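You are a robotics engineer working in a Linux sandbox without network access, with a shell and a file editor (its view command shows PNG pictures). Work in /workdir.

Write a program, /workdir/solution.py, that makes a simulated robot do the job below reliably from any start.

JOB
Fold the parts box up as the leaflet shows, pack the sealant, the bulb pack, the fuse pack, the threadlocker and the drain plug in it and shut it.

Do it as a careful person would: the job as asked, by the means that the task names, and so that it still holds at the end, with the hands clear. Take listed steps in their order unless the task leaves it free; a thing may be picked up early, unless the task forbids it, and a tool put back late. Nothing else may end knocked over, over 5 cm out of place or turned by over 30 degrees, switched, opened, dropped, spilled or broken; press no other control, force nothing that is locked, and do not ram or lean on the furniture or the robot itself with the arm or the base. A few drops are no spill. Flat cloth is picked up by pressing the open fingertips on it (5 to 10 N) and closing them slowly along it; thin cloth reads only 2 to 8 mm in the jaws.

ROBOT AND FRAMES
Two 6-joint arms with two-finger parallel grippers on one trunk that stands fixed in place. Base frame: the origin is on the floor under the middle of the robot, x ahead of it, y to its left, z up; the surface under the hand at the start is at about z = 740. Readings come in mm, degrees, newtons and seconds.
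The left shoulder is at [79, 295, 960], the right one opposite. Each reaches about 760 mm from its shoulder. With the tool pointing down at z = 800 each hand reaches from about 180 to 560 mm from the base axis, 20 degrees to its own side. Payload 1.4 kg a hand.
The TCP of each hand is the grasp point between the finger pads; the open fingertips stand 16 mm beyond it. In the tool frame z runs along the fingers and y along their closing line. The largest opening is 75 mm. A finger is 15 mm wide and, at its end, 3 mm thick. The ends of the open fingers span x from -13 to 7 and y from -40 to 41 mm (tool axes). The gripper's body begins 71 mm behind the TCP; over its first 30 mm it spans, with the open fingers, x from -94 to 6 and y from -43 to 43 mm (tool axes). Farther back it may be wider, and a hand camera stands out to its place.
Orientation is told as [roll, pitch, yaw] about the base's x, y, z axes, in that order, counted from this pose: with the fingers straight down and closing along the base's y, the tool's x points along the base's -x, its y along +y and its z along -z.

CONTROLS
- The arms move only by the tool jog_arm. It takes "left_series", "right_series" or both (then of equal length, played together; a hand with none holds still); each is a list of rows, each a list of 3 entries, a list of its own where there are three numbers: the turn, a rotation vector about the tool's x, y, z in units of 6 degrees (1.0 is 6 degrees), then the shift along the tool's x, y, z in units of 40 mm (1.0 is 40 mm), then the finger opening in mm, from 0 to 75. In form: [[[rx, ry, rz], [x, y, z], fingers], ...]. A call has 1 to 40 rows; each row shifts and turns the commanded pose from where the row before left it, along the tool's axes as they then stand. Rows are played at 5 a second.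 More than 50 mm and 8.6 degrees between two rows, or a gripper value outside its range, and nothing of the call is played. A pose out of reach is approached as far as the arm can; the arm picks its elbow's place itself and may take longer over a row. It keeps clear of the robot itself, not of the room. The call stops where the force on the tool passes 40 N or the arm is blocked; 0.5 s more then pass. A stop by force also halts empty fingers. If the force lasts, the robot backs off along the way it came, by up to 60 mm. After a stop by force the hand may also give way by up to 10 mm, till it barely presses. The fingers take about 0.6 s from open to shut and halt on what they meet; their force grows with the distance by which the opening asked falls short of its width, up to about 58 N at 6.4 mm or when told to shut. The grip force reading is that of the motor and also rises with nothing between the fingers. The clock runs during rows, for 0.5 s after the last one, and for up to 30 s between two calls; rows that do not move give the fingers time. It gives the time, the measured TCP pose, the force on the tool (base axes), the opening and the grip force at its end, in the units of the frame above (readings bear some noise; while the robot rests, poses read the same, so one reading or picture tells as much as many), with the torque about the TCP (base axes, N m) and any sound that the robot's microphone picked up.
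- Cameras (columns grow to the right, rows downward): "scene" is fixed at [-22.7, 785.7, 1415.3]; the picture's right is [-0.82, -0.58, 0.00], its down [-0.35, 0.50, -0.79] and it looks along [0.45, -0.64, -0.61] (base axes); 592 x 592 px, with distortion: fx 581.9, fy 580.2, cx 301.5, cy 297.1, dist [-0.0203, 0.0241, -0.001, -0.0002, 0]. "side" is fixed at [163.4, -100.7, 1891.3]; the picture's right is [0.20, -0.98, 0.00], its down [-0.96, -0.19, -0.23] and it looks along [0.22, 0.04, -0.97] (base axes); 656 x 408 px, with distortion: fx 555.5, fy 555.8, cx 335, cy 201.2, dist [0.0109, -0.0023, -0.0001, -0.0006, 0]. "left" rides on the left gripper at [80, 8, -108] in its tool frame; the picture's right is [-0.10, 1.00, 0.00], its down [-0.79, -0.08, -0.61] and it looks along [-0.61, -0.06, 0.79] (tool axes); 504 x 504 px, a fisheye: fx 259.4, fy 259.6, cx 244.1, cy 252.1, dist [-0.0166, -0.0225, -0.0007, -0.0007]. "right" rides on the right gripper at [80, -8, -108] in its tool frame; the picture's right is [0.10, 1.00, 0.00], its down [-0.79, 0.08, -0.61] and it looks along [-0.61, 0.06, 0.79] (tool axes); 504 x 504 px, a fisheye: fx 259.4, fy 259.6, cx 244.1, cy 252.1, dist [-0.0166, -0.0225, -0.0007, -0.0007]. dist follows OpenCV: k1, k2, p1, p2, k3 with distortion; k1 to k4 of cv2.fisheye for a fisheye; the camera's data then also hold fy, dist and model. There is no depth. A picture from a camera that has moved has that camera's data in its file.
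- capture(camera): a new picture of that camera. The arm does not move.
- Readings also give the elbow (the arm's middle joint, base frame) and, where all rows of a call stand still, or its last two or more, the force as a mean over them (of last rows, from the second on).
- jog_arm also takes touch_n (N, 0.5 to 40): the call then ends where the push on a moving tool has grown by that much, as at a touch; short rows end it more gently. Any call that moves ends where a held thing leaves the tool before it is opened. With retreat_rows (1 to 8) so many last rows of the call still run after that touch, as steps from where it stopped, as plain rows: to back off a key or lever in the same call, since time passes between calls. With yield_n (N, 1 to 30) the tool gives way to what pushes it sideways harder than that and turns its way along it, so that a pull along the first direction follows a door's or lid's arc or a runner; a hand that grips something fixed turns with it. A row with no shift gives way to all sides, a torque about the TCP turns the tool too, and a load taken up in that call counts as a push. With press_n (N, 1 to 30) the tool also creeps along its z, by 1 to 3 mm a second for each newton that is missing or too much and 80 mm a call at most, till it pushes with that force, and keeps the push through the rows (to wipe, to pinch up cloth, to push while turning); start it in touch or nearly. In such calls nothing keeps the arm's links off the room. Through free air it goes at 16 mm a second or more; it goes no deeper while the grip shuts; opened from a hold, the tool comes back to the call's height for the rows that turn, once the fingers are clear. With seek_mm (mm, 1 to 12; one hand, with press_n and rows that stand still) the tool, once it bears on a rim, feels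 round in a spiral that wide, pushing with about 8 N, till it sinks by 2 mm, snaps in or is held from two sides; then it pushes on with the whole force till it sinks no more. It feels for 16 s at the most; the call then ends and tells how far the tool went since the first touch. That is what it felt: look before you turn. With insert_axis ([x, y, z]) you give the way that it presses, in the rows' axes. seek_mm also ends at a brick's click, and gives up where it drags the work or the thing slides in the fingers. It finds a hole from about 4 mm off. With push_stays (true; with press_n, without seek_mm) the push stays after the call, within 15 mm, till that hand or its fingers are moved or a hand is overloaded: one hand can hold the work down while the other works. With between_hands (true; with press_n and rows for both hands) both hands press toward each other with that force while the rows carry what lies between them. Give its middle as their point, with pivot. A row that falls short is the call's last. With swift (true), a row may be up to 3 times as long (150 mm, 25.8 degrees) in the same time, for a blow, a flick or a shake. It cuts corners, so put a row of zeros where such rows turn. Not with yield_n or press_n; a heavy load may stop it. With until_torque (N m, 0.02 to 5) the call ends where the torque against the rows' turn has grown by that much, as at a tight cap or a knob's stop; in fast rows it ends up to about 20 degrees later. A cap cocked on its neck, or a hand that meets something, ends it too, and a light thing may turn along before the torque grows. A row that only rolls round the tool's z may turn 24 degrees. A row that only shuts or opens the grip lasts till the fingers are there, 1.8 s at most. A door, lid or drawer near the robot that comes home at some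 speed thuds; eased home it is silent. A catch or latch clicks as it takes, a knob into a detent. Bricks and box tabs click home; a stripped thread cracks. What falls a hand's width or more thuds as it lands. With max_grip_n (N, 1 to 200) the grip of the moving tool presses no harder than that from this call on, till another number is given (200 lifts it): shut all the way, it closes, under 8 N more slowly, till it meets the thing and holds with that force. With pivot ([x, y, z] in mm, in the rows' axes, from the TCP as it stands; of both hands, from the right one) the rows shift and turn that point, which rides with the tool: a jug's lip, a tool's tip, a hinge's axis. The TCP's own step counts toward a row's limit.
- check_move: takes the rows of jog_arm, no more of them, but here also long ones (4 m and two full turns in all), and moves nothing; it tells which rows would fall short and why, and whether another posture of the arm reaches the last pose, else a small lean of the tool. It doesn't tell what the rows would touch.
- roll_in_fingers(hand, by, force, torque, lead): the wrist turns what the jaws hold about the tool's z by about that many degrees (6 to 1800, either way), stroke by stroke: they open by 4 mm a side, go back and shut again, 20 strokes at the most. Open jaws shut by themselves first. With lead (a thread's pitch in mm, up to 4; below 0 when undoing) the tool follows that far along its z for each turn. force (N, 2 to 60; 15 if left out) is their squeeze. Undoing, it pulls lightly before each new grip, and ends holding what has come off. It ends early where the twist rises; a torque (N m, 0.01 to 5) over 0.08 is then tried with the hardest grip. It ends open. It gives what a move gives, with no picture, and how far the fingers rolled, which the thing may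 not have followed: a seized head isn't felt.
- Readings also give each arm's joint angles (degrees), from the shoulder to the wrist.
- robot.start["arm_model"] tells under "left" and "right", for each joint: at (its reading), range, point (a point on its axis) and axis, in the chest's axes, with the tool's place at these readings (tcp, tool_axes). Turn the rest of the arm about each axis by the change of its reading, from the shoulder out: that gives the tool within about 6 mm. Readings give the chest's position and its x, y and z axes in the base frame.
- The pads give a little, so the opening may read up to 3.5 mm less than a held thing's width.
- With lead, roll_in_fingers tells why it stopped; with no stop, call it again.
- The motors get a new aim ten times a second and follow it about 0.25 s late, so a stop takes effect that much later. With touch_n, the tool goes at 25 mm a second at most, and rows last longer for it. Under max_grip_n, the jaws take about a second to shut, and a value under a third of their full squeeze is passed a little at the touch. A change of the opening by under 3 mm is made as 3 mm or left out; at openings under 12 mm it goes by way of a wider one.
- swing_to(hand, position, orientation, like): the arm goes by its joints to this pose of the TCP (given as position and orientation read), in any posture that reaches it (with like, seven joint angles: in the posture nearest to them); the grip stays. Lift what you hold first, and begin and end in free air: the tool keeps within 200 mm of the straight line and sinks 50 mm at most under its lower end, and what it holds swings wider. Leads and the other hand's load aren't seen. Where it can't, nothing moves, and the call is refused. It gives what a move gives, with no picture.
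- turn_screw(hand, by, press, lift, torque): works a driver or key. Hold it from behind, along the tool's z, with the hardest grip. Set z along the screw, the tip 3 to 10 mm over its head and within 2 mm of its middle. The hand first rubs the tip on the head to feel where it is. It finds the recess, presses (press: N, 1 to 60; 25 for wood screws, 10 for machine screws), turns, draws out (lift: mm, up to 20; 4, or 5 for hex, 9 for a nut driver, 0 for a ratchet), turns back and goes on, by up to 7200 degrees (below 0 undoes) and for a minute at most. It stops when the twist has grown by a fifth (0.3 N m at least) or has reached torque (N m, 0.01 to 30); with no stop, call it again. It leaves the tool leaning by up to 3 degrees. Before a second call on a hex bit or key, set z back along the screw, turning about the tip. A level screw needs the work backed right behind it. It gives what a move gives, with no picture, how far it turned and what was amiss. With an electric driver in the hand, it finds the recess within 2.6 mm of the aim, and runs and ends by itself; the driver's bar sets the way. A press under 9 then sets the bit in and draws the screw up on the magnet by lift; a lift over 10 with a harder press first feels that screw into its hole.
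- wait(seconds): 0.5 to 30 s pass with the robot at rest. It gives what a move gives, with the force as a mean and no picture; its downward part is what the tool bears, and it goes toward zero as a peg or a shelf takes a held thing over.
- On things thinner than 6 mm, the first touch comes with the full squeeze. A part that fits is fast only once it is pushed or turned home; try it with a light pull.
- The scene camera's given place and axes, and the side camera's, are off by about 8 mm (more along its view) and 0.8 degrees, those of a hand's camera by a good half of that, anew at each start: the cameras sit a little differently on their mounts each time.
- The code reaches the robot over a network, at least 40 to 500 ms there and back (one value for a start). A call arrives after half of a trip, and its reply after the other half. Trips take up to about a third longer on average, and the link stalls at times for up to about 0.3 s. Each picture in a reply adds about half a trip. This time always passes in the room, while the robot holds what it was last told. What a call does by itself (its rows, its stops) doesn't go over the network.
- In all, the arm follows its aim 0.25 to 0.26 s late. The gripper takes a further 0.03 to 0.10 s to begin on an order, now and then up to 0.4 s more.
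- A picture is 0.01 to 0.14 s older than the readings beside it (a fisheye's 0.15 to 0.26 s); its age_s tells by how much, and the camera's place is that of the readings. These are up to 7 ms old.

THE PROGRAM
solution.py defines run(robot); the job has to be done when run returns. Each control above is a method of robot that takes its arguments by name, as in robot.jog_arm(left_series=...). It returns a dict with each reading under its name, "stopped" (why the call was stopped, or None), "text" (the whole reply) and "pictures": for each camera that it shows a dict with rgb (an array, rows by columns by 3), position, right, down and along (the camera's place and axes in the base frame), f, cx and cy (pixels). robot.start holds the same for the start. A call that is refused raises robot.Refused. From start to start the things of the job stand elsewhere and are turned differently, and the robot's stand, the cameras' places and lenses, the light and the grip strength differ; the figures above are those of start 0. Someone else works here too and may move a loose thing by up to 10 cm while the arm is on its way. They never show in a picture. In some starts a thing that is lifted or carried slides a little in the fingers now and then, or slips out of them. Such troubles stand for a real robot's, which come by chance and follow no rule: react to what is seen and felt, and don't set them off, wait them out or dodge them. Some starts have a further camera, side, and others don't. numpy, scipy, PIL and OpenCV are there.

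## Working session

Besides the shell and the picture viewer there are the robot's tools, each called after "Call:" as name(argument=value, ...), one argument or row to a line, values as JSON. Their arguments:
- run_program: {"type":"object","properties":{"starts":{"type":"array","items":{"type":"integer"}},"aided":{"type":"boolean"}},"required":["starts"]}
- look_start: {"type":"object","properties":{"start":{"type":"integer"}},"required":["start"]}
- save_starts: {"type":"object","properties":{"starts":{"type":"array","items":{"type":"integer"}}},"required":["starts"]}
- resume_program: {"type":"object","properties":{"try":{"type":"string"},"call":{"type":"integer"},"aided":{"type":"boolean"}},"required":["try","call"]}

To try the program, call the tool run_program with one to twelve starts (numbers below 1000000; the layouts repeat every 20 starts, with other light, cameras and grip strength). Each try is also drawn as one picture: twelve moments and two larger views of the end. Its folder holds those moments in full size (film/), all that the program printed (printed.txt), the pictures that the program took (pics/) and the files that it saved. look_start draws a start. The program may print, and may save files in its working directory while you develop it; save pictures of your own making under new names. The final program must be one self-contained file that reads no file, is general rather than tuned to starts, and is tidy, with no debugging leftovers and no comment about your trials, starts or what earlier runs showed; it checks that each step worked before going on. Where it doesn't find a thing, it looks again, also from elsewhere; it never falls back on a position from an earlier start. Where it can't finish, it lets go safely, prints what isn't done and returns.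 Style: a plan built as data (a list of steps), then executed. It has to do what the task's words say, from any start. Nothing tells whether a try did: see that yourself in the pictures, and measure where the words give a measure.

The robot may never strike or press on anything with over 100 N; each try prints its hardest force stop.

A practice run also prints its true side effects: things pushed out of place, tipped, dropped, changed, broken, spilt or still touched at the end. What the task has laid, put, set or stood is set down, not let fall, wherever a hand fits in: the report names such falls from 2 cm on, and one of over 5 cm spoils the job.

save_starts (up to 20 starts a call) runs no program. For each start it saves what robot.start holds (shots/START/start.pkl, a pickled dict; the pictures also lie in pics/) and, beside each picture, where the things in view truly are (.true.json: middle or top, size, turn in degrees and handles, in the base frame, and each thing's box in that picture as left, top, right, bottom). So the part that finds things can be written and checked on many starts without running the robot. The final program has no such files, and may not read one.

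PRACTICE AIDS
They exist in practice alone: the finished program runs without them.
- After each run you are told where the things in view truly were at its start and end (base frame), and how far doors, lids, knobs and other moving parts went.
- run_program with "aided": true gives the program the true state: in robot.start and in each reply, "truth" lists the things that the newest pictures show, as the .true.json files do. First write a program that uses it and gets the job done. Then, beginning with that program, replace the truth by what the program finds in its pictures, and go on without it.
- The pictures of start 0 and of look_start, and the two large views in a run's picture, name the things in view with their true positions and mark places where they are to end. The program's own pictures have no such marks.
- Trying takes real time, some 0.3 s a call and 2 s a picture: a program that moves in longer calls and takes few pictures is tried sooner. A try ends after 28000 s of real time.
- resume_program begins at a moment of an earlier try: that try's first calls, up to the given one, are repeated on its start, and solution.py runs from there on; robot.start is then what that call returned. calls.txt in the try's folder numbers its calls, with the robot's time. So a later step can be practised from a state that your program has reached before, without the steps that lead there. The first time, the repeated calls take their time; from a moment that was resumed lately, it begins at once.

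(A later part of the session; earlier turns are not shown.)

```bash
cd /workdir/dev && cat > e_tmp.py <<'EOF'
from ed import *
sub('p2','''FLAT = dict.fromkeys(HINGED, 0.0)
''','''FLAT = dict.fromkeys(HINGED, 0.0)
# The creases that are held fast once the inner wall's tabs are in their slots.
LOCKED = dict.fromkeys(["front wall", "far side", "near side", "far front ear", "near front ear"], 90.0) | {"inner wall": 180.0}
''')
sub('p2','''    def frames(self):''','''    def loose_creases(self):
        locked = LOCKED if self.angles | LOCKED == self.angles else ()
        return [name for name in HINGED if abs(self.angles[name]) > 5 and name not in locked]

    def frames(self):''')
sub('p3','''    return float(angles[np.argmax(scores)])
''','''    return float(angles[np.argmax(scores)])


def fit_creases(box, view, spans):
    """Fits the box to a view; `spans` bounds the creases that may have changed much."""
    box = Box(box.pose, box.angles | {name: np.mean(span) for name, span in spans.items()})
    leeway = dict.fromkeys(box.loose_creases(), 3) | dict.fromkeys(spans, 15) | {"pose": (12, 12, 1.5, 0.4, 0.4, 2.5)}
    box = fit_box(box, view, leeway).box
    for name in list(spans) * min(2, len(spans)):
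        box.angles[name] = search_crease(box, view, name, *spans[name])
    return fit_box(box, view, leeway, (5, 4, 3))
''')
cut('p5','        box = Box(self.box.pose, self.box.angles | {name: np.mean','        yaw = heading(fit.box','''        fits = [fit_creases(self.box, view, spans)]
        if max(spans.get("inner wall", [0])) > 90:
            fits.append(fit_creases(Box(self.box.pose, self.box.angles | LOCKED), view, {}))
        self.fit = fit = max(fits, key=lambda fit: edge_score(fit.box, view))
        if fit.found < 20 or fit.share < 0.6 or any(fit.doubt.get(name, 0) > 8 for name in spans):
            return False
''')
sub('p5','POSE_LEEWAY = (12, 12, 1.5, 0.4, 0.4, 2.5)\n','')
sub('p5','self.fit = fit = max','fit = max')
sub('p8','ROLLED = {"front wall": (20, 100), "inner wall": (0, 185)}','ROLLED = {"front wall": (35, 75), "inner wall": (50, 140)}')
cut('p6','    def press_tabs','    # ---- the lid','''    def press_tabs(self, arm, press=24):
        """Presses on the wall's top, in the middle and then over each tab, until both have clicked home."""
        def on_top(x, z, force=0):
            return self.way(hand_pose((x, -78, z), 90), 20, (0, 0, -force))

        self.bench.approach(arm, lambda: on_top(0, 85))
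        for x in (0, 55, -55):
            self.bench.move(arm, on_top(x, 85), on_top(x, 60), step=10)
            self.bench.move(arm, on_top(x, 55), on_top(x, 55, press), step=4, still=2)
            self.bench.move(arm, on_top(x, 55), on_top(x, 110), step=12, still=2)
            if self.hands.heard.count("click") >= 2:
                break

''')
cut('/workdir/dev/dj.py','def sees(','    F=fits[-1];','''def sees(self,view,spans,f=Bench.sees_box):
    tap=self.hands.robot;fits=[];fb=lib.fit_creases
    lib.fit_creases=lambda *a,**k:fits.append(fb(*a,**k)) or fits[-1]
    before=Box(self.box.pose,dict(self.box.angles))
    try: ok=f(self,view,spans)
    finally: lib.fit_creases=fb
    if len(fits)>1: note('     scores',[r1(edge_score(x.box,view)) for x in fits]);fits.sort(key=lambda x:edge_score(x.box,view))
''')
EOF
python e_tmp.py; grep -n POSE_LEEWAY ../src/*.py *.py | head; cat re1.py; grep -n "^def edge_score\|^def fit_box" lib.py; head -21 lib.py
```

```text
e_tmp.py:32:sub('p5','POSE_LEEWAY = (12, 12, 1.5, 0.4, 0.4, 2.5)\n','')
"""re1.py run calls... : redo sees_box on logged pictures"""
from lg import *
import time
def redo(L,i,spans=None,truthful=False):
    n,k,r=L[i];b=Bench.__new__(Bench);B=k['before'];A=dict(B.angles)
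    if 'wall top' in A: A['inner wall']+=A.pop('wall top')
    b.box=Box(B.pose,A);T=Box(B.pose);got=truth_into(T,r.get('truth',[]));spans=spans or k['spans']
    if truthful: A.update({n:v for n,v in got.items() if n not in spans})
    t=time.time();ok=b.sees_box(view_at(L[i]),spans)
    print(i,ok,round(time.time()-t,1),r1(b.box.pose[:2,3]-T.pose[:2,3]),*[f"{short(n)}{b.box.angles[n]:.0f}({got.get(n,999):.0f})" for n in spans])
if __name__=='__main__':
    L=load2(sys.argv[1])
    for i in (map(int,sys.argv[2:]) if sys.argv[2:] else [i for i in L if L[i][1].get('spans')]):
        sp=L[i][1]['spans']
        if 'wall top' in sp: sp=ROLLED if len(sp)>1 else {'inner wall':(-2,50)}
        redo(L,i,sp)
import sys,pickle,json,os
sys.path.insert(0,'/workdir/dev')
import mk
open('/tmp/all_%d.py'%os.getpid(),'w').write(mk.source())
exec(compile(mk.source(),'/tmp/all_%d.py'%os.getpid(),'exec'))
np.set_printoptions(precision=1,suppress=True,linewidth=200)
TN={'left side':'near side','right side':'far side','left front ear':'near front ear','right front ear':'far front ear','left back ear':'near back ear','right back ear':'far back ear','left lid wing':'near wing','right lid wing':'far wing','lid flap':'flap'}
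def short(n): return {'far wing':'FWi','near wing':'NWi'}.get(n) or (''.join(w[0] for w in n.split()).upper() if ' ' in n else n)
CAL0={'left':(vec(0.09,0.68,-0.27,0.5,0.47,-3.48),vec(0.79,-2.75,-4.99,-0.04,-0.21,0.06)),
      'right':(vec(0.49,-0.1,0.82,-1.41,1.29,2.83),vec(2.04,3.91,1.78,0.05,0.04,0.1))}
class Tap:
    """logs every call"""
    def __init__(s,r): s.r=r;s.start=r.start;s.Refused=r.Refused;s.log=[('start',None,r.start)];s.extra=None
    def __getattr__(s,n):
        def f(**k):
            r=getattr(s.r,n)(**k);s.log.append((n,dict(k,extra=s.extra() if s.extra else None),r))
            if r.get('heard'): print('   SOUND',len(s.log)-1,r['heard'])
            return r
        return f
    def save(s):
        if not isinstance(s.r,Fake): pickle.dump(s.log,open('log.pkl','wb'))
```

```bash
cd /workdir/dev && python - <<'EOF'
from re1 import *
L=load2('071')
for i in (316,318,320,323,327,334,339,367,371): redo(L,i,ROLLED)
EOF
cat > ../solution.py <<'EOF'
import sys; sys.path.insert(0,'/workdir/dev')
from dj import *
def run(robot): dev_run(robot,resume=('067_start0',278))
EOF
```

```text
316 True 1.5 [-1, -2] FW90(90) IW180(179)
318 True 1.7 [-2, 2] FW90(90) IW180(179)
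320 True 1.9 [1, -1] FW90(999) IW180(179)
323 True 2.1 [1, -1] FW90(999) IW180(179)
327 True 2.1 [1, -1] FW90(999) IW180(179)
334 True 2.1 [0, -1] FW90(999) IW180(179)
339 True 1.5 [0, -2] FW90(90) IW180(179)
367 True 1.8 [-1, -1] FW90(90) IW180(179)
371 True 1.6 [1, -1] FW90(999) IW180(179)
```

Call:
resume_program(
  try="067_start0",
  call=278,
  aided=true,
)

```text
start 0: the program ran to its end; ended at 1605 s after 374 calls; force stops 0; side effects: none; picture: runs/072_start0/film.png
truly, at the start (base frame, mm): parts box middle [379.0, 64.0, 741.0], turned 3.0 degrees; sealant middle [486.0, -311.0, 751.0], turned 105.0 degrees; parts box inside top [379.0, 66.0, 743.0], turned 3.0 degrees; bulb pack middle [421.0, -202.0, 751.0], turned 12.0 degrees; fuse pack middle [570.0, -217.0, 749.0], turned -45.0 degrees; threadlocker middle [595.0, 478.0, 750.0], turned -70.0 degrees; drain plug middle [497.0, 384.0, 751.0], turned 11.0 degrees; parts box back wall middle [373.0, 172.0, 741.0], turned to -0.0 degrees (shut 90.0, open 0.0); parts box lid middle [367.0, 275.0, 741.0], turned to 0.0 degrees (shut 90.0, open 0.0); parts box left lid wing middle [250.0, 272.0, 741.0], turned to 0.0 degrees (shut 90.0, open 0.0); parts box left back ear middle [245.0, 164.0, 741.0], turned to 0.0 degrees (shut 90.0, open 0.0); parts box lid flap middle [362.0, 373.0, 741.0], turned to 0.0 degrees (shut 90.0, open 0.0); parts box right lid wing middle [484.0, 285.0, 741.0], turned to 0.0 degrees (shut 90.0, open 0.0); parts box right back ear middle [501.0, 179.0, 741.0], turned to 0.0 degrees (shut 90.0, open 0.0); parts box left side middle [251.0, 57.0, 741.0], turned to 0.0 degrees (shut 90.0, open 0.0); parts box right side middle [507.0, 71.0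, 741.0], turned to 0.0 degrees (shut 90.0, open 0.0)
truly, at the end (base frame, mm): parts box middle [388.0, -13.0, 741.0], turned 0.0 degrees; sealant middle [374.0, 38.0, 754.0], turned 177.0 degrees; parts box inside top [388.0, -11.0, 743.0], turned 0.0 degrees; bulb pack middle [383.0, -33.0, 754.0], turned 91.0 degrees; fuse pack middle [329.0, -33.0, 752.0], turned 0.0 degrees; threadlocker middle [436.0, -23.0, 753.0], turned -90.0 degrees; drain plug middle [337.0, 5.0, 754.0], turned -92.0 degrees; parts box wall top middle [389.0, -92.0, 794.0], turned to 93.2 degrees (shut 90.0, open 0.0); parts box left front ear middle [316.0, -92.0, 768.0], turned to 89.6 degrees (shut 90.0, open 0.0); parts box front wall middle [389.0, -95.0, 768.0], turned to 89.5 degrees (shut 90.0, open 0.0); parts box inner wall middle [389.0, -88.0, 768.0], turned to 87.3 degrees (shut 90.0, open 0.0); parts box lid flap middle [389.0, -84.0, 766.0], turned to 83.9 degrees (shut 90.0, open 0.0); parts box left back ear middle [316.0, 65.0, 768.0], turned to 89.5 degrees (shut 90.0, open 0.0); parts box back wall middle [388.0, 70.0, 768.0], turned to 87.8 degrees (shut 90.0, open 0.0); parts box right front ear middle [460.0, -91.0, 768.0], turned to 89.6 degrees (shut 90.0, open 0.0); parts box right back ear middle [460.0, 65.0, 768.0], turned to 89.5 degrees (shut 90.0, open 0.0)
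truly, parts that move: parts box back wall turns from 90 (shut) to 0 (open) degrees: -0 at the start, -0.1 to 87.8 on the way, 87.8 at the end; parts box lid turns from 90 (shut) to 0 (open) degrees: 0 at the start, -0.3 to 94.7 on the way, 94.4 at the end; parts box left lid wing turns from 90 (shut) to 0 (open) degrees: 0 at the start, 0 to 172 on the way, 97 at the end; parts box left back ear turns from 90 (shut) to 0 (open) degrees: 0 at the start, 0 to 89.5 on the way, 89.5 at the end; parts box lid flap turns from 90 (shut) to 0 (open) degrees: 0 at the start, 0 to 112.9 on the way, 83.9 at the end; parts box right lid wing turns from 90 (shut) to 0 (open) degrees: 0 at the start, 0 to 172 on the way, 97.6 at the end; parts box right back ear turns from 90 (shut) to 0 (open) degrees: 0 at the start, 0 to 89.5 on the way, 89.5 at the end; parts box left side turns from 90 (shut) to 0 (open) degrees: 0 at the start, 0 to 90.3 on the way, 90.2 at the end
fails [29, 29, 29, 28, 29] left see that it stays shut t 1605
```

```bash
cd /workdir && cat $(ls -d runs/* | tail -1)/notes.txt | cut -c1-170 | head -120
```

```text
[15] @278 t0 break the crease of the wall top [389, -17] 0
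  #288 ok 132/0.87 FW52(51) IW29(30)
[16] @288 t756 roll the inner wall over the ears [389, -16] 0
   STOP 301 roll_front:1495 stopped in row 2 (right hand): the held thing left the tool; the commanded pose is now the measured one
     scores [37, 79]
  #315 ok 185/0.78 FW90(90) IW180(179)
[17] @315 t802 press the tabs home [387, -19] 0
   SOUND 319 click, click
     scores [28, 42]
  #321 ok 113/0.83 FW90(90) IW180(179)
[18] @321 t817 fold up the near wing [386, -16] 1
  #329 ok 120/0.88 e [-4, -5]
  #341 ok 127/0.86 e [-3, -2] NWi98(98)
[19] @341 t860 fold up the far wing [385, -19] 0
  #343 ok 124/0.94 e [-3, -1]
  #355 ok 137/0.86 e [-3, -2] FWi113(99)~6
[20] @355 t886 fold up the flap [385, -19] 0
  #359 ok 98/0.71 FWi113(99)
  #363 ok 111/0.82 e [-3, 0] FWi114(99)
  #372 ok 121/0.86 flap59(61) FWi114(99)
[21] @372 t919 pack the sealant [386, -18] 0
  #376 seal 0.77 at [482, -386] e[-1, -4] 0
[22] @386 t955 pack the bulb pack [388, -15] 0
  #388 bulb 0.55 at [331, -384] e[-1, -2] -1
[23] @399 t983 pack the fuse pack [386, -14] 0
  #401 fuse 0.62 at [558, -457] e[1, -2] 1
[24] @412 t1012 pack the threadlocker [388, -15] 0
  #415 thre 0.68 at [587, 498] e[-2, 5] 3
  #420 thre 0.72 at [531, 478] e[-2, 5] 4
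  #422 thre 0.65 at [531, 478] e[-3, 5] -1
  #433 ok 134/0.98 e [0, -4]
[25] @433 t1063 pack the drain plug [388, -20] 0
  #435 drai 0.86 at [497, 429] e[-1, 3] 0
  #446 ok 94/0.84 e [0, -5]
[26] @446 t1094 lift the lid [388, -21] 0
  #449 NO 123/0.54
  #457 ok 105/0.66 e [-4, 2]
  #463 ok 115/0.67 e [-7, 6] BW21 lid-4(-0)~4
[27] @463 t1142 fold up the back wall [381, -7] 1
  #469 ok 119/0.87 e [0, 3] BW37 lid13(9)
[28] @469 t1165 shut the lid [388, -10] 1
  #479 ok 97/0.87 e [0, 4]
  #507 ok 110/0.78 e [2, -6] BW84 lid87(85) flap60(92) FWi112(98)
[29] @507 t1230 see that it stays shut [390, -19] 0
  #512 NO 61/0.52 e [2, -14] BW27(87)~9 lid52(85)~12 flap60(92) FWi112(98)
  #513 NO 54/0.48 e [2, -14] BW30(87)~9 lid50(85)~12 flap60(92) FWi112(98)
  #515 ok 125/0.76 e [0, -4] BW75(87) lid92(85) flap60(92) FWi112(98)
  #517 ok 101/0.66 e [2, -6] BW78(87) lid91(85) flap60(92) FWi112(98)
  FAILED
[28] @517 t1269 shut the lid [390, -19] 0
  #520 ok 97/0.99 lid92(85) flap60(92) FWi112(98)
  #525 ok 144/0.77 e [0, -5] lid94(85) flap60(92) FWi112(98)
  #548 ok 110/0.77 e [2, -6] BW83 lid88(85) flap60(92) FWi112(98)
[29] @548 t1326 see that it stays shut [390, -19] 0
  #553 NO 63/0.54 e [2, -14] BW29(87)~8 lid51(85)~9 flap60(92) FWi112(98)
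  #554 NO 63/0.54 e [2, -14] BW29(87)~8 lid51(85)~10 flap60(92) FWi112(98)
  #556 ok 118/0.74 e [1, -8] BW70(87)~4 lid96(85)~4 flap62(92) FWi112(98)
  #558 NO 37/0.29 e [6, -16] BW26(87)~9 lid54(85)~12 flap62(92) FWi112(98)
  #559 NO 37/0.29 e [6, -16] BW26(87)~9 lid54(85)~12 flap62(92) FWi112(98)
  #561 ok 127/0.78 e [1, -4] BW75(87)~3 lid92(85)~3 flap62(92) FWi112(98)
  FAILED
[28] @561 t1374 shut the lid [389, -17] 0
  #564 ok 97/0.99 lid95(85) flap62(92) FWi112(98)
  #569 ok 121/0.71 e [3, -4] lid94(85) flap62(93) FWi112(98)
  #591 ok 171/0.86 e [2, -6] BW84 lid95(95) flap62(84) FWi112(98)
[29] @591 t1428 see that it stays shut [390, -19] 0
  #596 NO 89/0.87 e [2, -7] BW29(88)~9 lid53(95)~12 flap62(84) FWi112(98)
  #597 NO 90/0.87 e [2, -7] BW28(88)~9 lid55(95)~12 flap62(84) FWi112(98)
  #599 NO 100/0.61 e [3, -4] BW27(88)~9 lid57(95)~12 FWi112(98)
  #599 NO 78/0.81 e [2, -7] BW30(88)~7 lid54(95)~10 FWi112(98)
  #599 NO 102/0.61 e [3, -4] BW22(88)~9 lid62(95)~12 FWi112(98)
  ! After trying to see that it stays shut: the box does not look as it should.
  FAILED
[28] @599 t1463 shut the lid [390, -19] 0
  ! While trying to shut the lid: it is not known how the box stands.
  #602 NO 111/0.55 e [3, -4] BW23(88)~6 lid56(95)~8 FWi112(98)
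  #604 ok 169/0.62 e [0, -9] BW75(88) lid103(95) flap62(84) FWi112(98)
  #606 NO 88/0.86 e [1, -9] BW29(88)~9 lid54(95)~12 flap62(84) FWi112(98)
  #607 NO 89/0.87 e [1, -9] BW29(88)~9 lid54(95)~12 flap62(84) FWi112(98)
  #609 NO 99/0.61 e [3, -4] BW24(88)~9 lid63(95)~11 FWi112(98)
  #609 NO 84/0.85 e [1, -9] BW30(88)~9 lid53(95)~12 FWi112(98)
  #609 NO 98/0.61 e [3, -4] BW19(88)~9 lid67(95)~11 FWi112(98)
  ! After trying to shut the lid: the box does not look as it should.
  FAILED
[28] @609 t1494 shut the lid [388, -22] 0
  #612 ok 107/0.87 lid101(95) flap62(84) FWi112(98)
  #617 ok 209/0.80 e [1, -5] lid106(95) flap62(84) FWi112(98)
  #639 ok 116/0.67 e [2, -6] BW52 lid53(94) flap62(84) FWi112(98)
  #641 ok 160/0.83 e [3, -4] BW90 lid84(94) flap62(84) FWi112(98)
[29] @641 t1561 see that it stays shut [391, -17] 0
  #646 NO 89/0.87 e [2, -7] BW27(88)~9 lid55(94)~12 flap62(84) FWi112(98)
  #647 NO 88/0.87 e [2, -7] BW27(88)~9 lid55(94)~12 flap62(84) FWi112(98)
  #649 NO 101/0.62 e [3, -4] BW20(88)~9 lid65(94)~12 FWi112(98)
  #649 NO 88/0.87 e [2, -7] BW29(88)~9 lid52(94)~12 FWi112(98)
  #649 NO 100/0.61 e [3, -4] BW20(88)~9 lid65(94)~12 FWi112(98)
  ! After trying to see that it stays shut: the box does not look as it should.
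  FAILED
```

```bash
cd /workdir/dev && python lg.py 072 479 507 | cut -c1-135; python lg.py 072 586 591 | cut -c1-135; python lg.py 072 507 517 pics 400
```

```text
479 cap l true [388, -13] 0 est [387.6  -9.4 739.8] {'FFE': 90, 'FW': 90, 'IW': 179, 'flap': 60, 'lid': 9, 'FS': 90, 'NFE': 90, 'NWi': 
480 approach:1204 l 1 [ -2.8 235.4 102.4] [ -2.8 226.3 113.4] miss [-3, 1, -7] F [5, 2, -2] w 14.3 0.0   
481 shut_lid:1583 l 18 [-11.4  62.7 158.9] [-11.4  53.3 169.7] miss [-1, -1, -10] F [-3, 2, 0] w 14.3 0.1   
482 shut_lid:1584 l 6 [-15.7   4.7 130. ] [-15.6  -5.6 140. ] miss [-1, 0, -10] F [-4, 5, 0] w 14.3 0.0   
483 shut_lid:1585 l 5 [-15.1   0.6 122.9] [-27.  -43.9 160.9] miss [0, 5, -14] F [-4, 6, 0] w 59.7 0.4   
484 shut_lid:1585 l 1 [-15.8  -4.5 131.3] [-28.4 -47.8 170.3] miss [-1, 0, -5] F [3, 0, -1] w 59.7 0.8   
485 shut_lid:1585 l 1 [-14.3  -6.3 136.6] [-27.2 -49.1 176.1] miss [1, -1, 1] F [3, -1, 0] w 59.7 0.5   
486 shut_lid:1585 l 5 [-14.3  -6.  137. ] [-21.3 -61.  159.2] miss [1, -4, 4] F [-4, 5, -1] w 59.7 0.1   
487 shut_lid:1585 l 1 [-14.3  -5.7 135.3] [-21.4 -60.8 157.1] miss [1, -4, 3] F [1, 0, 1] w 59.7 0.3   
488 shut_lid:1585 l 1 [-13.1  -3.9 133.7] [-20.2 -59.  155.5] miss [2, -2, 1] F [2, -1, 2] w 59.7 0.2   
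489 shut_lid:1585 l 2 [-16.9  -4.2 133.9] [-21.2 -62.  148.2] miss [-2, -4, 3] F [-5, 5, 0] w 59.7 0.1   
490 shut_lid:1585 l 1 [-15.3  -2.5 132.7] [-19.8 -60.4 146.5] miss [0, -2, 1] F [-3, 3, 0] w 59.7 0.6   
491 shut_lid:1588 l 2 [-18.    5.7 127.5] [-19.5 -48.5 131.4] miss [-3, 7, 0] F [-5, 3, 1] w 54.3 1.2   
492 shut_lid:1588 l 1 [-17.    3.4 125. ] [-18.7 -50.8 128.9] miss [-2, 4, -3] F [1, -3, 5] w 54.3 0.8   
493 shut_lid:1588 l 1 [-16.6   1.6 123.3] [-18.3 -52.5 127.7] miss [-2, 3, -4] F [4, -5, 2] w 54.3 0.9   
494 shut_lid:1588 l 3 [-17.3   1.2 121.7] [-17.7 -47.9 122.2] miss [-2, 4, 3] F [-4, 1, 2] w 49.1 1.8   
495 shut_lid:1588 l 1 [-15.9  -0.3 119. ] [-16.1 -49.4 119.3] miss [-1, 2, 0] F [-6, 3, 1] w 49.1 1.2   
496 shut_lid:1588 l 4 [-14.9   0.1 106.8] [-14.7 -55.8 104.3] miss [0, 4, 4] F [-3, 2, 4] w 55.9 1.7   
497 shut_lid:1588 l 1 [-14.9  -3.2 102.7] [-13.9 -59.  100.6] miss [0, 1, 0] F [-3, 1, 4] w 55.9 1.4   
498 shut_lid:1588 l 4 [-15.1  -1.7  87.5] [-13.5 -66.   83. ] miss [0, -2, 0] F [-7, 3, 4] w 64.5 1.7   
499 shut_lid:1588 l 4 [-15.8  -1.   73.6] [-12.6 -71.2  63.3] miss [-1, -3, -2] F [-4, 2, 2] w 71.0 2.0   
500 shut_lid:1588 l 1 [-15.4  -0.6  74.1] [-12.2 -70.8  63.8] miss [-1, -3, -2] F [-2, -2, 2] w 71.0 1.6   
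501 shut_lid:1588 l 1 [-14.9  -0.2  74.2] [-11.5 -70.4  63.9] miss [0, -3, -2] F [0, -6, 1] w 71.0 2.2   
502 shut_lid:1589 l 7 [-12.6   1.2  72.2] [-18.9 -69.2  94.3] miss [3, 0, -2] F [0, -4, 1] w 74.0 0.0   
503 shut_lid:1589 l 1 [-15.6   3.7  72.7] [-22.6 -66.9  93.8] miss [-1, 2, -2] F [-3, 2, 0] w 74.0 0.2   
504 shut_lid:1589 l 1 [-13.3   0.8  73.6] [-20.5 -69.6  95.4] miss [2, -1, -1] F [0, 1, 0] w 74.0 0.2   
505 shut_lid:1590 l 10 [-17.8   1.4  65.2] [-25.  -69.   85.8] miss [-3, 2, 9] F [-4, 4, 25] w 73.7 0.3   
506 shut_lid:1591 l 13 [-16.6  -2.1 134.3] [-23.6 -72.9 154.7] miss [-1, -1, -12] F [0, 1, -3] w 74.0 0.1   
507 cap l true [388, -13] 0 est [390.  -18.7 740.4] {'FFE': 90, 'flap': 92, 'FW': 90, 'IW': 180, 'lid': 85, 'FWi': 98, 'FS': 90, 'NFE':
586 shut_lid:1589 l 7 [-13.1 -25.1  80.7] [-22.4 -93.1 107.6] miss [1, -25, 9] F [0, -2, 0] w 73.7 0.1   
587 shut_lid:1589 l 2 [-14.3  -3.8  75.4] [-21.5 -73.5  98.5] miss [1, -5, 1] F [4, -5, -2] w 73.7 0.0   
588 shut_lid:1589 l 1 [-15.9   2.6  74.1] [-22.8 -67.6  95.3] miss [-1, 1, -1] F [2, -2, -2] w 73.7 0.0   
589 shut_lid:1590 l 10 [-21.8   5.2  53.4] [-28.8 -65.   72.9] miss [-7, 6, -4] F [-1, 1, 20] w 73.2 0.1   
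590 shut_lid:1591 l 13 [-19.2  -1.4 133.6] [-26.3 -71.9 153.9] miss [-4, -1, -13] F [1, 1, -2] w 73.7 0.0   
591 cap l true [388, -13] 0 est [390.4 -18.8 739.9] {'FFE': 90, 'FW': 90, 'IW': 180, 'flap': 84, 'lid': 95, 'NFE': 90, 'FWi': 98, 'FS':
```

View /workdir/v/m.png

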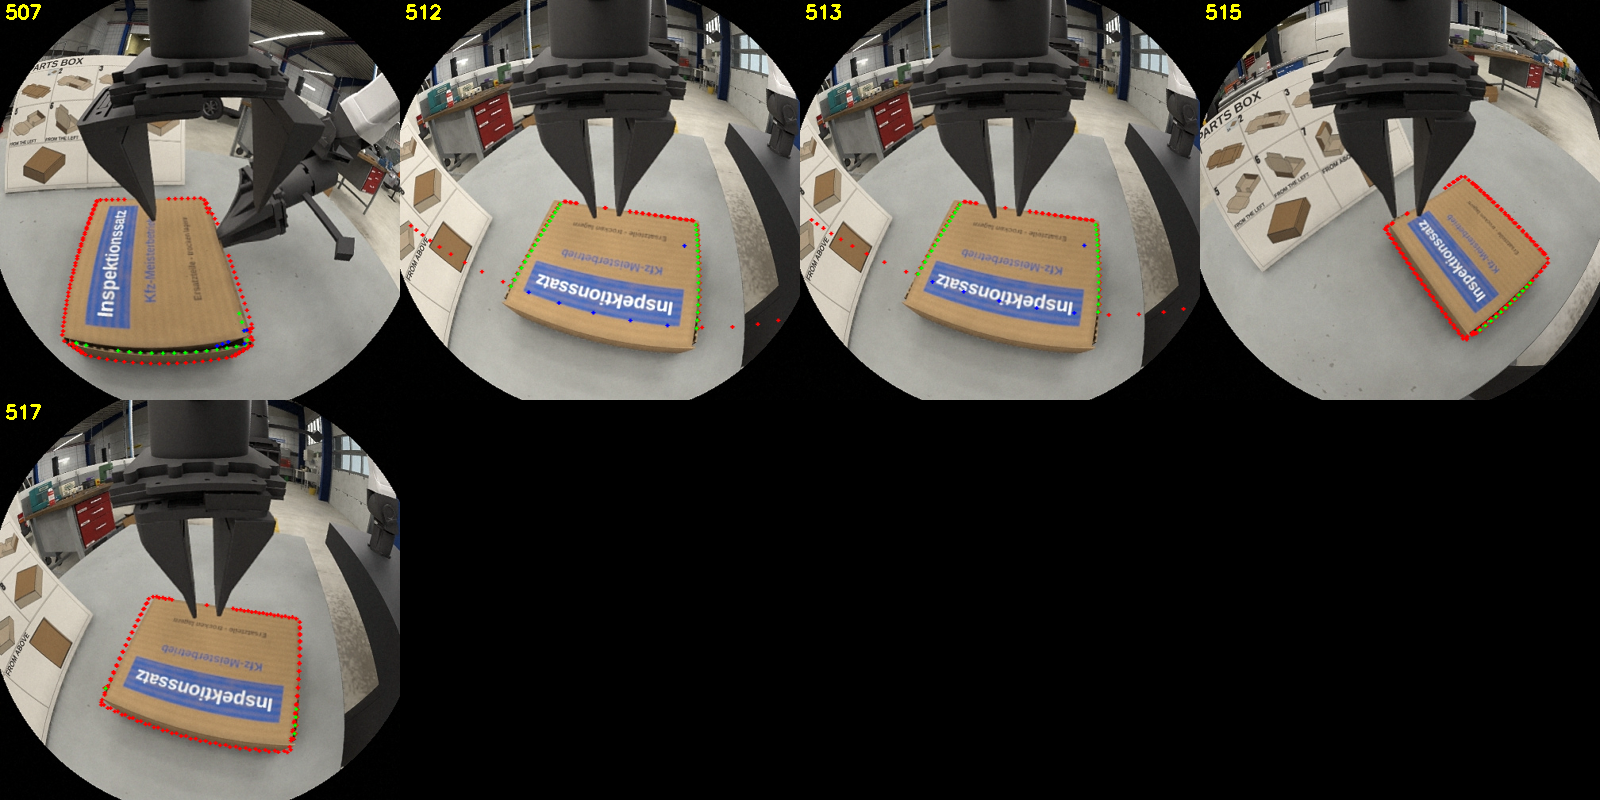

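```bash
cd /workdir/dev && cat > inbox.py <<'EOF'
from lg import *
def test(run,pairs,W=400):
    L=load2(run);ims=[]
    for i,name in pairs:
        v=view_at(L[i]);k=L[i][1];P=k['extra']['things'][name];t={x['name']:x for x in L[i][2]['truth']}.get(name)
        here=P[:3,3];q,pose=search_thing(KINDS[name],[v],Grid(here[:2]-150,here[:2]+150,2.5))
        q2,p2=fit_thing(KINDS[name],[v],apply(P,-KINDS[name].grip*X))
        print(i,name,'true',t and (t['centre'][:2],t['yaw']),'thought',r1(apply(P,-KINDS[name].grip*X)[:2]),'search',round(q,2),pose is not None and r1(pose[:2,3]),'fit',round(q2,2),p2 is not None and (r1(p2[:2,3]),r1(heading(p2))))
        ims.append(cv2.resize(v.lens['rgb'][::-1,::-1,::-1][170:470,100:400],(W,W),interpolation=cv2.INTER_CUBIC))
    sheet(ims,4)
if __name__=='__main__': test('072',list(zip((386,399,412,433,446),KINDS))[1:])
EOF
python inbox.py
```

```text
399 bulb pack true ([383.0, -36.0], 91.0) thought [381, -37] search 0.64 [381, -30] fit 0.64 ([381, -31], 92)
412 fuse pack true ([327.0, -34.0], 0.0) thought [325, -34] search 0.34 [330, -32] fit 0.34 ([330, -33], 0)
433 threadlocker true ([436.0, -25.0], -90.0) thought [434, -21] search 0.59 [436, -34] fit 0.59 ([436, -34], -90)
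446 drain plug true ([336.0, 3.0], -92.0) thought [335, 3] search 0.53 [335, -10] fit 0.57 ([336, -11], 0)
```

View /workdir/v/m.png

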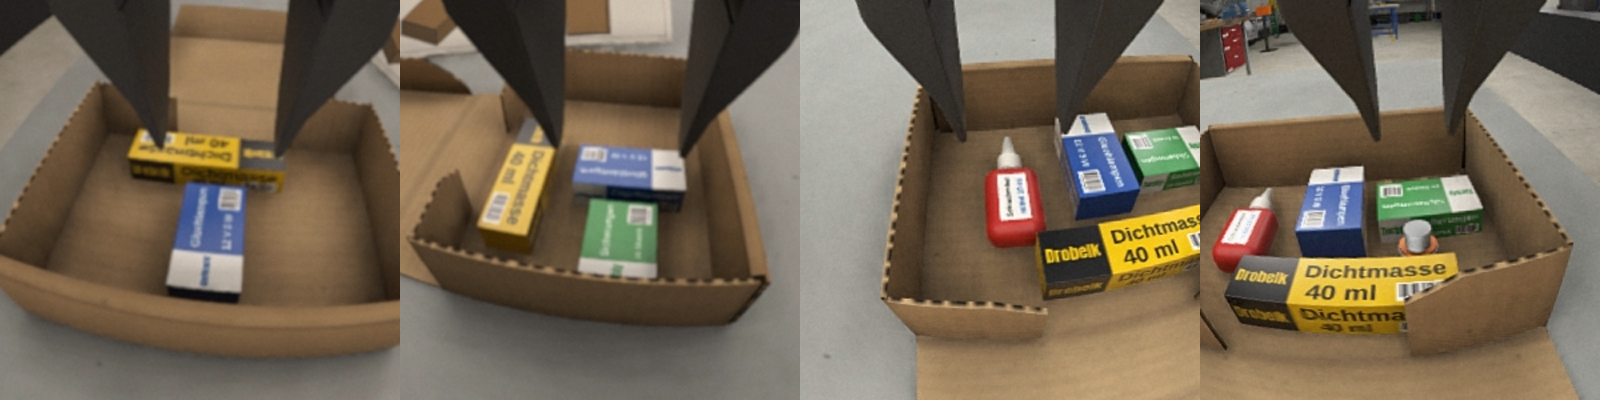

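```bash
cd /workdir/dev && cat > e_tmp.py <<'EOF'
from ed import *
cut('p3','def fit_creases','# ---------------------------------------------------------------- the table seen','''def fit_creases(box, view, state):
    """Fits the box to a view. `state` has, for each crease that has changed, its angle or the bounds of that."""
    box = Box(box.pose, box.angles | {name: np.mean(angles) for name, angles in state.items()})
    sought = [name for name in state if np.ndim(state[name])]
    leeway = {name: 3 for name in box.loose_creases() if name not in state} | dict.fromkeys(sought, 15)
    leeway["pose"] = (12, 12, 1.5, 0.4, 0.4, 2.5)
    box = fit_box(box, view, leeway).box
    for name in sought * min(2, len(sought)):
        box.angles[name] = search_crease(box, view, name, *state[name])
    return fit_box(box, view, leeway, (5, 4, 3))


''')
cut('p5','    def sees_box','        yaw = heading(fit.box','''    def sees_box(self, view, states):
        """Corrects the box's place and creases by a view; it is in one of the states, or else as it was."""
        fit = max((fit_creases(self.box, view, state) for state in states or [{}]), key=lambda fit: edge_score(fit.box, view))
        if fit.found < 20 or fit.share < 0.6 or max(fit.doubt.values(), default=0) > 8:
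            return False
''')
sub('p5','def measure(self, arm, spans):','def measure(self, arm, states=()):')
sub('p5',', spans)',', states)',3)
for p in ('p5','p6'): sub(p,', {})',')',None)
sub('p7','measure(carry.arm, {})','measure(carry.arm)')
sub('p8','''# A step of folding: `spans` bounds the creases that are measured after it, `least` has the angles that they
# must then have kept,''','''# A step of folding: `states` are those that the box may be in after it, `least` has the angles that its creases
# must then have kept,''')
sub('p8','hold spans least','hold states least')
sub('p8','{name: (-2, 50)},','[{name: (-2, 50)}],');sub('p8','{name: (5, 125)} | ears,','[{name: (5, 125)} | ears],')
sub('p8','{name: (-60, 120)},','[{name: (-60, 120)}],');sub('p8','{name: (5, 130)},','[{name: (5, 130)}],');sub('p8','{"flap": (5, 110)},','[{"flap": (5, 110)}],')
cut('p8','RAISED = ','PLAN = [','''RAISED = [{"front wall": (0, 80), "inner wall": (0, 60)}]
ROLLED = [LOCKED, {"front wall": (35, 75), "inner wall": (50, 140)}]
SHUT = [{"back wall": 88, "lid": (68, 98), "flap": 88}, {"back wall": (30, 85), "lid": (0, 70), "flap": 70}]
''')
sub('p8','{"back wall": (0, 45), "lid": (-15, 20)}','[{"back wall": (0, 45)}]');sub('p8','{"back wall": (5, 85), "lid": (-10, 40)}','[{"back wall": (5, 85), "lid": (-10, 40)}]')
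sub('p8','SHUT, {"back wall": 82, "lid": 84}','SHUT, {"lid": 89}',2)
sub('p8','self.unmeasured = {}                            # creases that have been worked on but not seen since','self.unmeasured = False                         # the box has been worked on but not seen since')
sub('p8','self.folder.arms[step.hand], step.spans','self.folder.arms[step.hand], True');sub('p8','step.spans','step.states');sub('p8','self.unmeasured = {}','self.unmeasured = False')
cut('p7','SLOTS = ','WORK_ROOM','''SLOTS = {"sealant": (-13, 53, 0), "bulb pack": (0, -22, 90), "fuse pack": (-55, -28, 90),
         "threadlocker": (53, 5, 90), "drain plug": (-48, 20, 90)}
''')
d='/workdir/dev/dj.py'
sub(d,'def sees(self,view,spans,','def sees(self,view,states,');sub(d,'    try: ok=f(self,view,spans)','    spans={n:v for s in states for n,v in s.items() if np.ndim(v)}\n    try: ok=f(self,view,states)');sub(d,'spans=spans,after','spans=spans,states=states,after')
sub(d,'abs(got[n]-F.box.angles[n])>5]','abs(got[n]-F.box.angles[n])>5 and abs(F.box.angles[n]-before.angles[n])>3]')
open('re1.py','w').write('''"""re1.py run STATES calls... : redo sees_box on logged pictures"""
from lg import *
import time
def redo(L,i,states=None,truthful=False):
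    n,k,r=L[i];b=Bench.__new__(Bench);B=k['before'];A=dict(B.angles)
    b.box=Box(B.pose,A);T=Box(B.pose);got=truth_into(T,r.get('truth',[]));states=states or k['states'];spans={n for s in states for n,v in s.items() if np.ndim(v)}
    if truthful: A.update({n:v for n,v in got.items() if n not in spans and n not in LOCKED});b.box.pose=T.pose
    t=time.time();v=view_at(L[i]);F=[fit_creases(b.box,v,s) for s in states];ok=b.sees_box(v,states)
    print(i,ok,[(r1(edge_score(f.box,v)),round(f.share,2)) for f in F],r1(b.box.pose[:2,3]-T.pose[:2,3]),*[f"{short(n)}{b.box.angles[n]:.0f}({got.get(n,999):.0f})" for n in spans])
if __name__=='__main__':
    L=load2(sys.argv[1])
    for i in map(int,sys.argv[3:]): redo(L,i,eval(sys.argv[2]))
''')
EOF
python e_tmp.py; grep -n "spans" ../src/*.py; python re1.py 072 SHUT 507 512 515 517 548 591 596 599 602 639 641 646 649
```

```text
507 True [(82, 0.84), (60, 0.71)] [2, -3] BW88(999) lid82(85)
512 True [(75, 0.8), (0, 0.3)] [2, -3] BW88(87) lid84(85)
515 True [(78, 0.75), (40, 0.55)] [3, -1] BW88(87) lid85(85)
517 True [(74, 0.8), (0, 0.44)] [0, -5] BW88(87) lid84(85)
548 True [(77, 0.75), (59, 0.63)] [2, -3] BW88(999) lid80(85)
591 True [(107, 0.81), (58, 0.67)] [2, -4] BW88(999) lid90(95)
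596 False [(80, 0.57), (49, 0.88)] [2, -6] BW84(88) lid95(95)
599 True [(105, 0.72), (42, 0.6)] [3, -2] BW88(88) lid91(95)
602 True [(106, 0.72), (34, 0.54)] [3, -2] BW88(88) lid91(95)
639 True [(92, 0.86), (60, 0.71)] [2, -4] BW88(999) lid92(94)
641 True [(93, 0.79), (50, 0.67)] [3, -4] BW88(999) lid85(94)
646 True [(79, 0.73), (43, 0.68)] [2, -4] BW88(88) lid87(94)
649 True [(107, 0.7), (44, 0.61)] [3, -2] BW88(88) lid91(94)
```

```bash
cd /workdir/dev && python - <<'EOF'
from re1 import *
L=load2('072');ims=[]
for i in (591,596,641):
    v=view_at(L[i]);B=L[i][1]['before'];F=fit_creases(B,v,SHUT[0]);print(F.box.angles['lid'],F.box.pose[:3,3],F.doubt['lid'])
    m=draw(v,F.box,1008,str(i));ims.append(m[440:960,180:700] if i!=641 else m[400:920,380:900])
sheet(ims,3)
EOF
```

```text
89.9606207980137 [389.6 -16.9 742.7] 0.6496987113396258
87.04218259555611 [390.  -16.7 738.4] 0.5427680154380274
84.99674472376253 [391.1 -17.2 738.3] 0.5861859424611077
```

View /workdir/v/m.png

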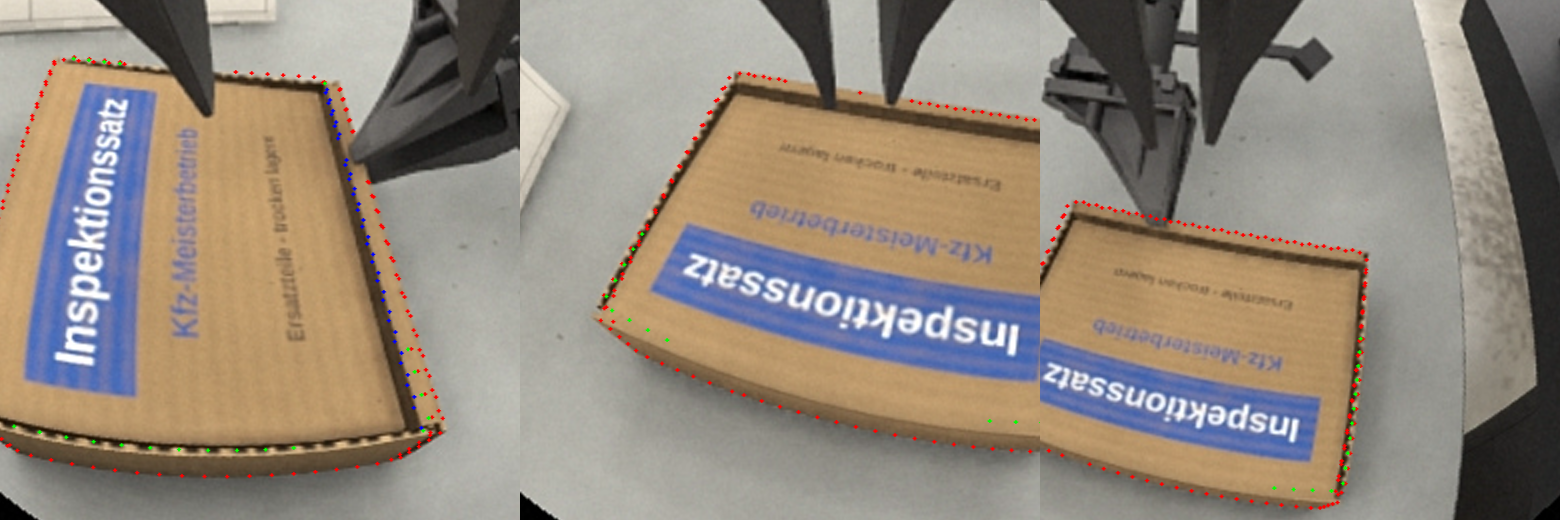

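```bash
cd /workdir/dev && cat > e_tmp.py <<'EOF'
from ed import *
s=open('/workdir/src/p6_fold.py').read();i=s.index('        self.bench.move(arm, self.on_top_of_lid(85, 70, -18, 75, 6)')
open('/workdir/src/p6_fold.py','w').write(s[:i]+'''        self.hands.track(arm, [self.on_top_of_lid(86, 70, -18, 75, 3)], within=3, step=5)
        self.bench.move(arm, self.on_top_of_lid(86, 70, -18, 75, gap=25), self.on_seam(120), step=10, still=2)

    def on_seam(self, z, force=0):
        """One fingertip over the front wall's top and the other over the lid."""
        at = fingertip(-1, 22) + 6 * X
        return self.way(hand_pose((-15, -76.5, z), 0, 15, 0, at), 22, (0, 0, -force), at)

    def press_lid(self, arm):
        """Presses the lid down flush with the front wall, then leaves it to itself for a while."""
        self.bench.approach(arm, lambda: self.on_seam(120))
        self.bench.move(arm, self.on_seam(80), step=12)
        for force in (10, 18, 26):
            self.bench.move(arm, self.on_seam(56, 3), self.on_seam(56, force), step=4, still=2)
            if apply(arm.pose, HEEL)[2] < TABLE + 59:
                break
        self.bench.move(arm, self.on_seam(56), self.on_seam(130), step=10)
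        self.hands.robot.wait(seconds=8)


''')
sub('p6','''        self.hands.track(arm, [self.on_top_of_lid(79, 70, -18, 75, 2)], within=3, trim=trim, step=5, rotation=4)
        self.hands.track(arm, [self.on_top_of_lid(86, 70, -18, 75, 3)], within=3, step=5)
''','''        self.hands.track(arm, [self.on_top_of_lid(lid, 70, -18, 75, 2) for lid in (79, 86)], within=3, trim=trim, step=5, rotation=4)
''')
cut('p8','    Fold("shut the lid"',']\n\n\nclass Job','''    Fold("tuck the lid in", Folder.shut_lid, "back", {}, PRESSING_FRONT, SHUT, {"lid": 79}),
    Fold("press the lid home", Folder.press_lid, "back", {}, None, SHUT, {"lid": 89}, back=True),
''')
sub('p8','back=1','back=True');sub('p8','defaults=(None, 0)','defaults=(None, False)')
sub('p8','and `back` is how many steps to go back on a failure.','and `back` tells that it can undo the step before it.')
sub('p8','''                if all(self.bench.box.angles[name] >= least for name, least in step.least.items()):
''','''                if self.holds(step):
''')
sub('p8','''    def has_kept(self''','''    def holds(self, step):
        return all(self.bench.box.angles[name] >= least for name, least in step.least.items())

    def has_kept(self''')
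sub('p8','''                index -= getattr(plan[index], "back", 0) * (failures[index] < 4)
''','''                index -= getattr(plan[index], "back", False) and not self.holds(plan[index - 1])
''')
sub('p7','''            bench.move(arm, Way(carry.place, force=-1.5 * Z), step=5, still=1)
''','''            bench.move(arm, Way(carry.place, force=-1.5 * Z), step=5, still=1)
            self.check_grip(arm, name)
''')
sub('p7','''                self.bench.measure(carry.arm)
                return
''','''                self.bench.measure(carry.arm)
                return
        raise Trouble(f"the {name} does not come into the box")
''')
EOF
python e_tmp.py; for s in 0 17 18; do python dry2.py $s | grep -v "tight.*\(break_crease\|fold_\|hook\|roll_\|slide\|raise_f\)"; done
```

```text
  carry drai l 18 0 [497, 384] -> [500, 430]
  carry seal r 18 0 [486, -311] -> [485, -385]
  carry bulb r 18 0 [421, -202] -> [365, -385]
  carry fuse r 18 0 [570, -217] -> [560, -460]
== 0 station [378, -38]
  carry seal r 18 0 [353, -336] -> [350, -385]
  carry drai l 18 0 [369, 314] -> [365, 415]
  carry thre l 18 0 [520, 308] -> [515, 430]
  carry bulb r 18 0 [533, -303] -> [530, -385]
== 17 station [336, -38]
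  carry seal r 18 0 [579, -342] -> [383, -430]
== 18 station [390, 38]Traceback (most recent call last):
  File "/workdir/dev/dry2.py", line 38, in <module>
    for st in sys.argv[1:]: dry(int(st))
                            ~~~^^^^^^^^^
  File "/workdir/dev/dry2.py", line 35, in dry
    else: A.update({'raise_front':{'front wall':49,'inner wall':24},'break_wall_top':{'front wall':54,'inner wall':31},'roll_front':dict.fromkeys([*ROLLED,'far side','near side'],90)|{'inner wall':180},'lift_lid':{'back wall':15},'raise_back':{'back wall':41,'lid':10},'shut_lid':{'back wall':88,'lid':92,'flap':90}}.get(step.action.__name__,{}))
                                                                                                                                    ~~~~~~~~~~~~~^^^^^^^^^^^^^^^^^^^^^^^^^^^^^^^^^^^^^
TypeError: unhashable type: 'dict'
Traceback (most recent call last):
  File "/workdir/dev/dry2.py", line 38, in <module>
    for st in sys.argv[1:]: dry(int(st))
                            ~~~^^^^^^^^^
  File "/workdir/dev/dry2.py", line 35, in dry
    else: A.update({'raise_front':{'front wall':49,'inner wall':24},'break_wall_top':{'front wall':54,'inner wall':31},'roll_front':dict.fromkeys([*ROLLED,'far side','near side'],90)|{'inner wall':180},'lift_lid':{'back wall':15},'raise_back':{'back wall':41,'lid':10},'shut_lid':{'back wall':88,'lid':92,'flap':90}}.get(step.action.__name__,{}))
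                                                                                                                                    ~~~~~~~~~~~~~^^^^^^^^^^^^^^^^^^^^^^^^^^^^^^^^^^^^^
TypeError: unhashable type: 'dict'
Traceback (most recent call last):
  File "/workdir/dev/dry2.py", line 38, in <module>
    for st in sys.argv[1:]: dry(int(st))
                            ~~~^^^^^^^^^
  File "/workdir/dev/dry2.py", line 35, in dry
    else: A.update({'raise_front':{'front wall':49,'inner wall':24},'break_wall_top':{'front wall':54,'inner wall':31},'roll_front':dict.fromkeys([*ROLLED,'far side','near side'],90)|{'inner wall':180},'lift_lid':{'back wall':15},'raise_back':{'back wall':41,'lid':10},'shut_lid':{'back wall':88,'lid':92,'flap':90}}.get(step.action.__name__,{}))
                                                                                                                                    ~~~~~~~~~~~~~^^^^^^^^^^^^^^^^^^^^^^^^^^^^^^^^^^^^^
TypeError: unhashable type: 'dict'
```

```bash
cd /workdir/dev && python - <<'EOF'
from ed import *
sub('/workdir/dev/dry2.py',"dict.fromkeys([*ROLLED,'far side','near side'],90)|{'inner wall':180}","LOCKED")
EOF
for s in 0 17 18; do python dry2.py $s | grep -v "tight.*\(break_crease\|fold_\|hook\|roll_\|slide\|raise_f\)" | sed -n '/==/,$p'; done
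cat > ../solution.py <<'EOF'
import sys; sys.path.insert(0,'/workdir/dev')
from dj import *
def run(robot): dev_run(robot)
EOF
```

```text
== 0 station [378, -38]
  tight right break_wall_top 1469 {'box': (5, '')}
  tight right break_wall_top 1470 {'box': (5, '')}
  carry seal r 18 0 [485, -385] -> [365, 15]
  carry bulb r 18 0 [365, -385] -> [378, -60]
  carry fuse r 18 8 [560, -460] -> [323, -66]
  draw thre [590, 493] [533, 472]
  carry thre l 18 0 [533, 472] -> [431, -33]
  carry drai l 18 0 [500, 430] -> [330, -18]
  tight left shut_lid 1582 {'box': (-11, '')}
  robot 975 cpu 32
== 17 station [336, -38]
  tight right break_wall_top 1469 {'box': (5, '')}
  tight right break_wall_top 1470 {'box': (5, '')}
  carry seal r 18 0 [350, -385] -> [351, 15]
  carry bulb r 18 0 [530, -385] -> [364, -60]
  carry fuse r 18 8 [357, -486] -> [309, -66]
  carry thre l 18 0 [515, 430] -> [417, -33]
  carry drai l 18 0 [365, 415] -> [316, -18]
  tight left shut_lid 1582 {'box': (-11, '')}
  robot 1010 cpu 36
== 18 station [390, 38]
  tight left break_wall_top 1469 {'box': (5, '')}
  tight left break_wall_top 1470 {'box': (5, '')}
  carry seal r 18 0 [383, -430] -> [377, -15]
  carry bulb r 18 0 [504, -471] -> [390, 60]
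  draw fuse [667, -386] [608, -378]
  carry fuse r 12 8 [608, -378] -> [335, 66]
  draw thre [652, 362] [593, 356]
  carry thre l 18 8 [593, 356] -> [443, 33]
  carry drai l 24 0 [594, 447] -> [342, 18]
  tight right shut_lid 1582 {'box': (-11, '')}
  tight right press_lid 1604 {'joint': (1, [52, 62, 30, 78, 102, 51])}
  tight right back_off 1102 {'joint': (1, [52, 62, 30, 78, 102, 51])}
  tight right go_to 1095 {'joint': (3, [50, 61, 32, 78, 101, 49])}
  robot 916 cpu 26
```

```bash
cd /workdir/dev && python - <<'EOF'
from ed import *
sub('p6',"hand_pose((-15, -76.5, z), 0, 15, 0, at)","hand_pose((-15, -76.5, z), 0, 25, 0, at)")
EOF
cat > nt.py <<'EOF'
"""nt.py RUNPREFIX : the notable lines of notes"""
import sys,glob,re
for d in sorted(glob.glob('/workdir/runs/'+sys.argv[1]+'*')):
    print('==',d.split('/')[-1]);head=None;vals=[];n=0
    for l in open(d+'/notes.txt'):
        l=l.rstrip()
        if l.startswith('['): head=l;continue
        e=re.search(r' e ?\[(-?\d+), (-?\d+)\]',l);big=e and max(abs(int(e[1])),abs(int(e[2])))>6
        if re.search('NO |FAILED|!|MISSED|Trace|Error|SOUND',l) or big or 'STOP' in l and 'roll_front' not in l:
            n+=1
            if n>(int(sys.argv[2]) if sys.argv[2:] else 14): continue
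            if head: print(head[:60]);head=None
            print(l[:170])
        elif ' ok ' in l: vals+=re.findall(r'[A-Za-z]+-?\d+\(-?\d+\)',l)
    print('  ',' '.join(v for v in vals if not re.search(r'E-',v))[:700])
EOF
```

```text
(no output)
```

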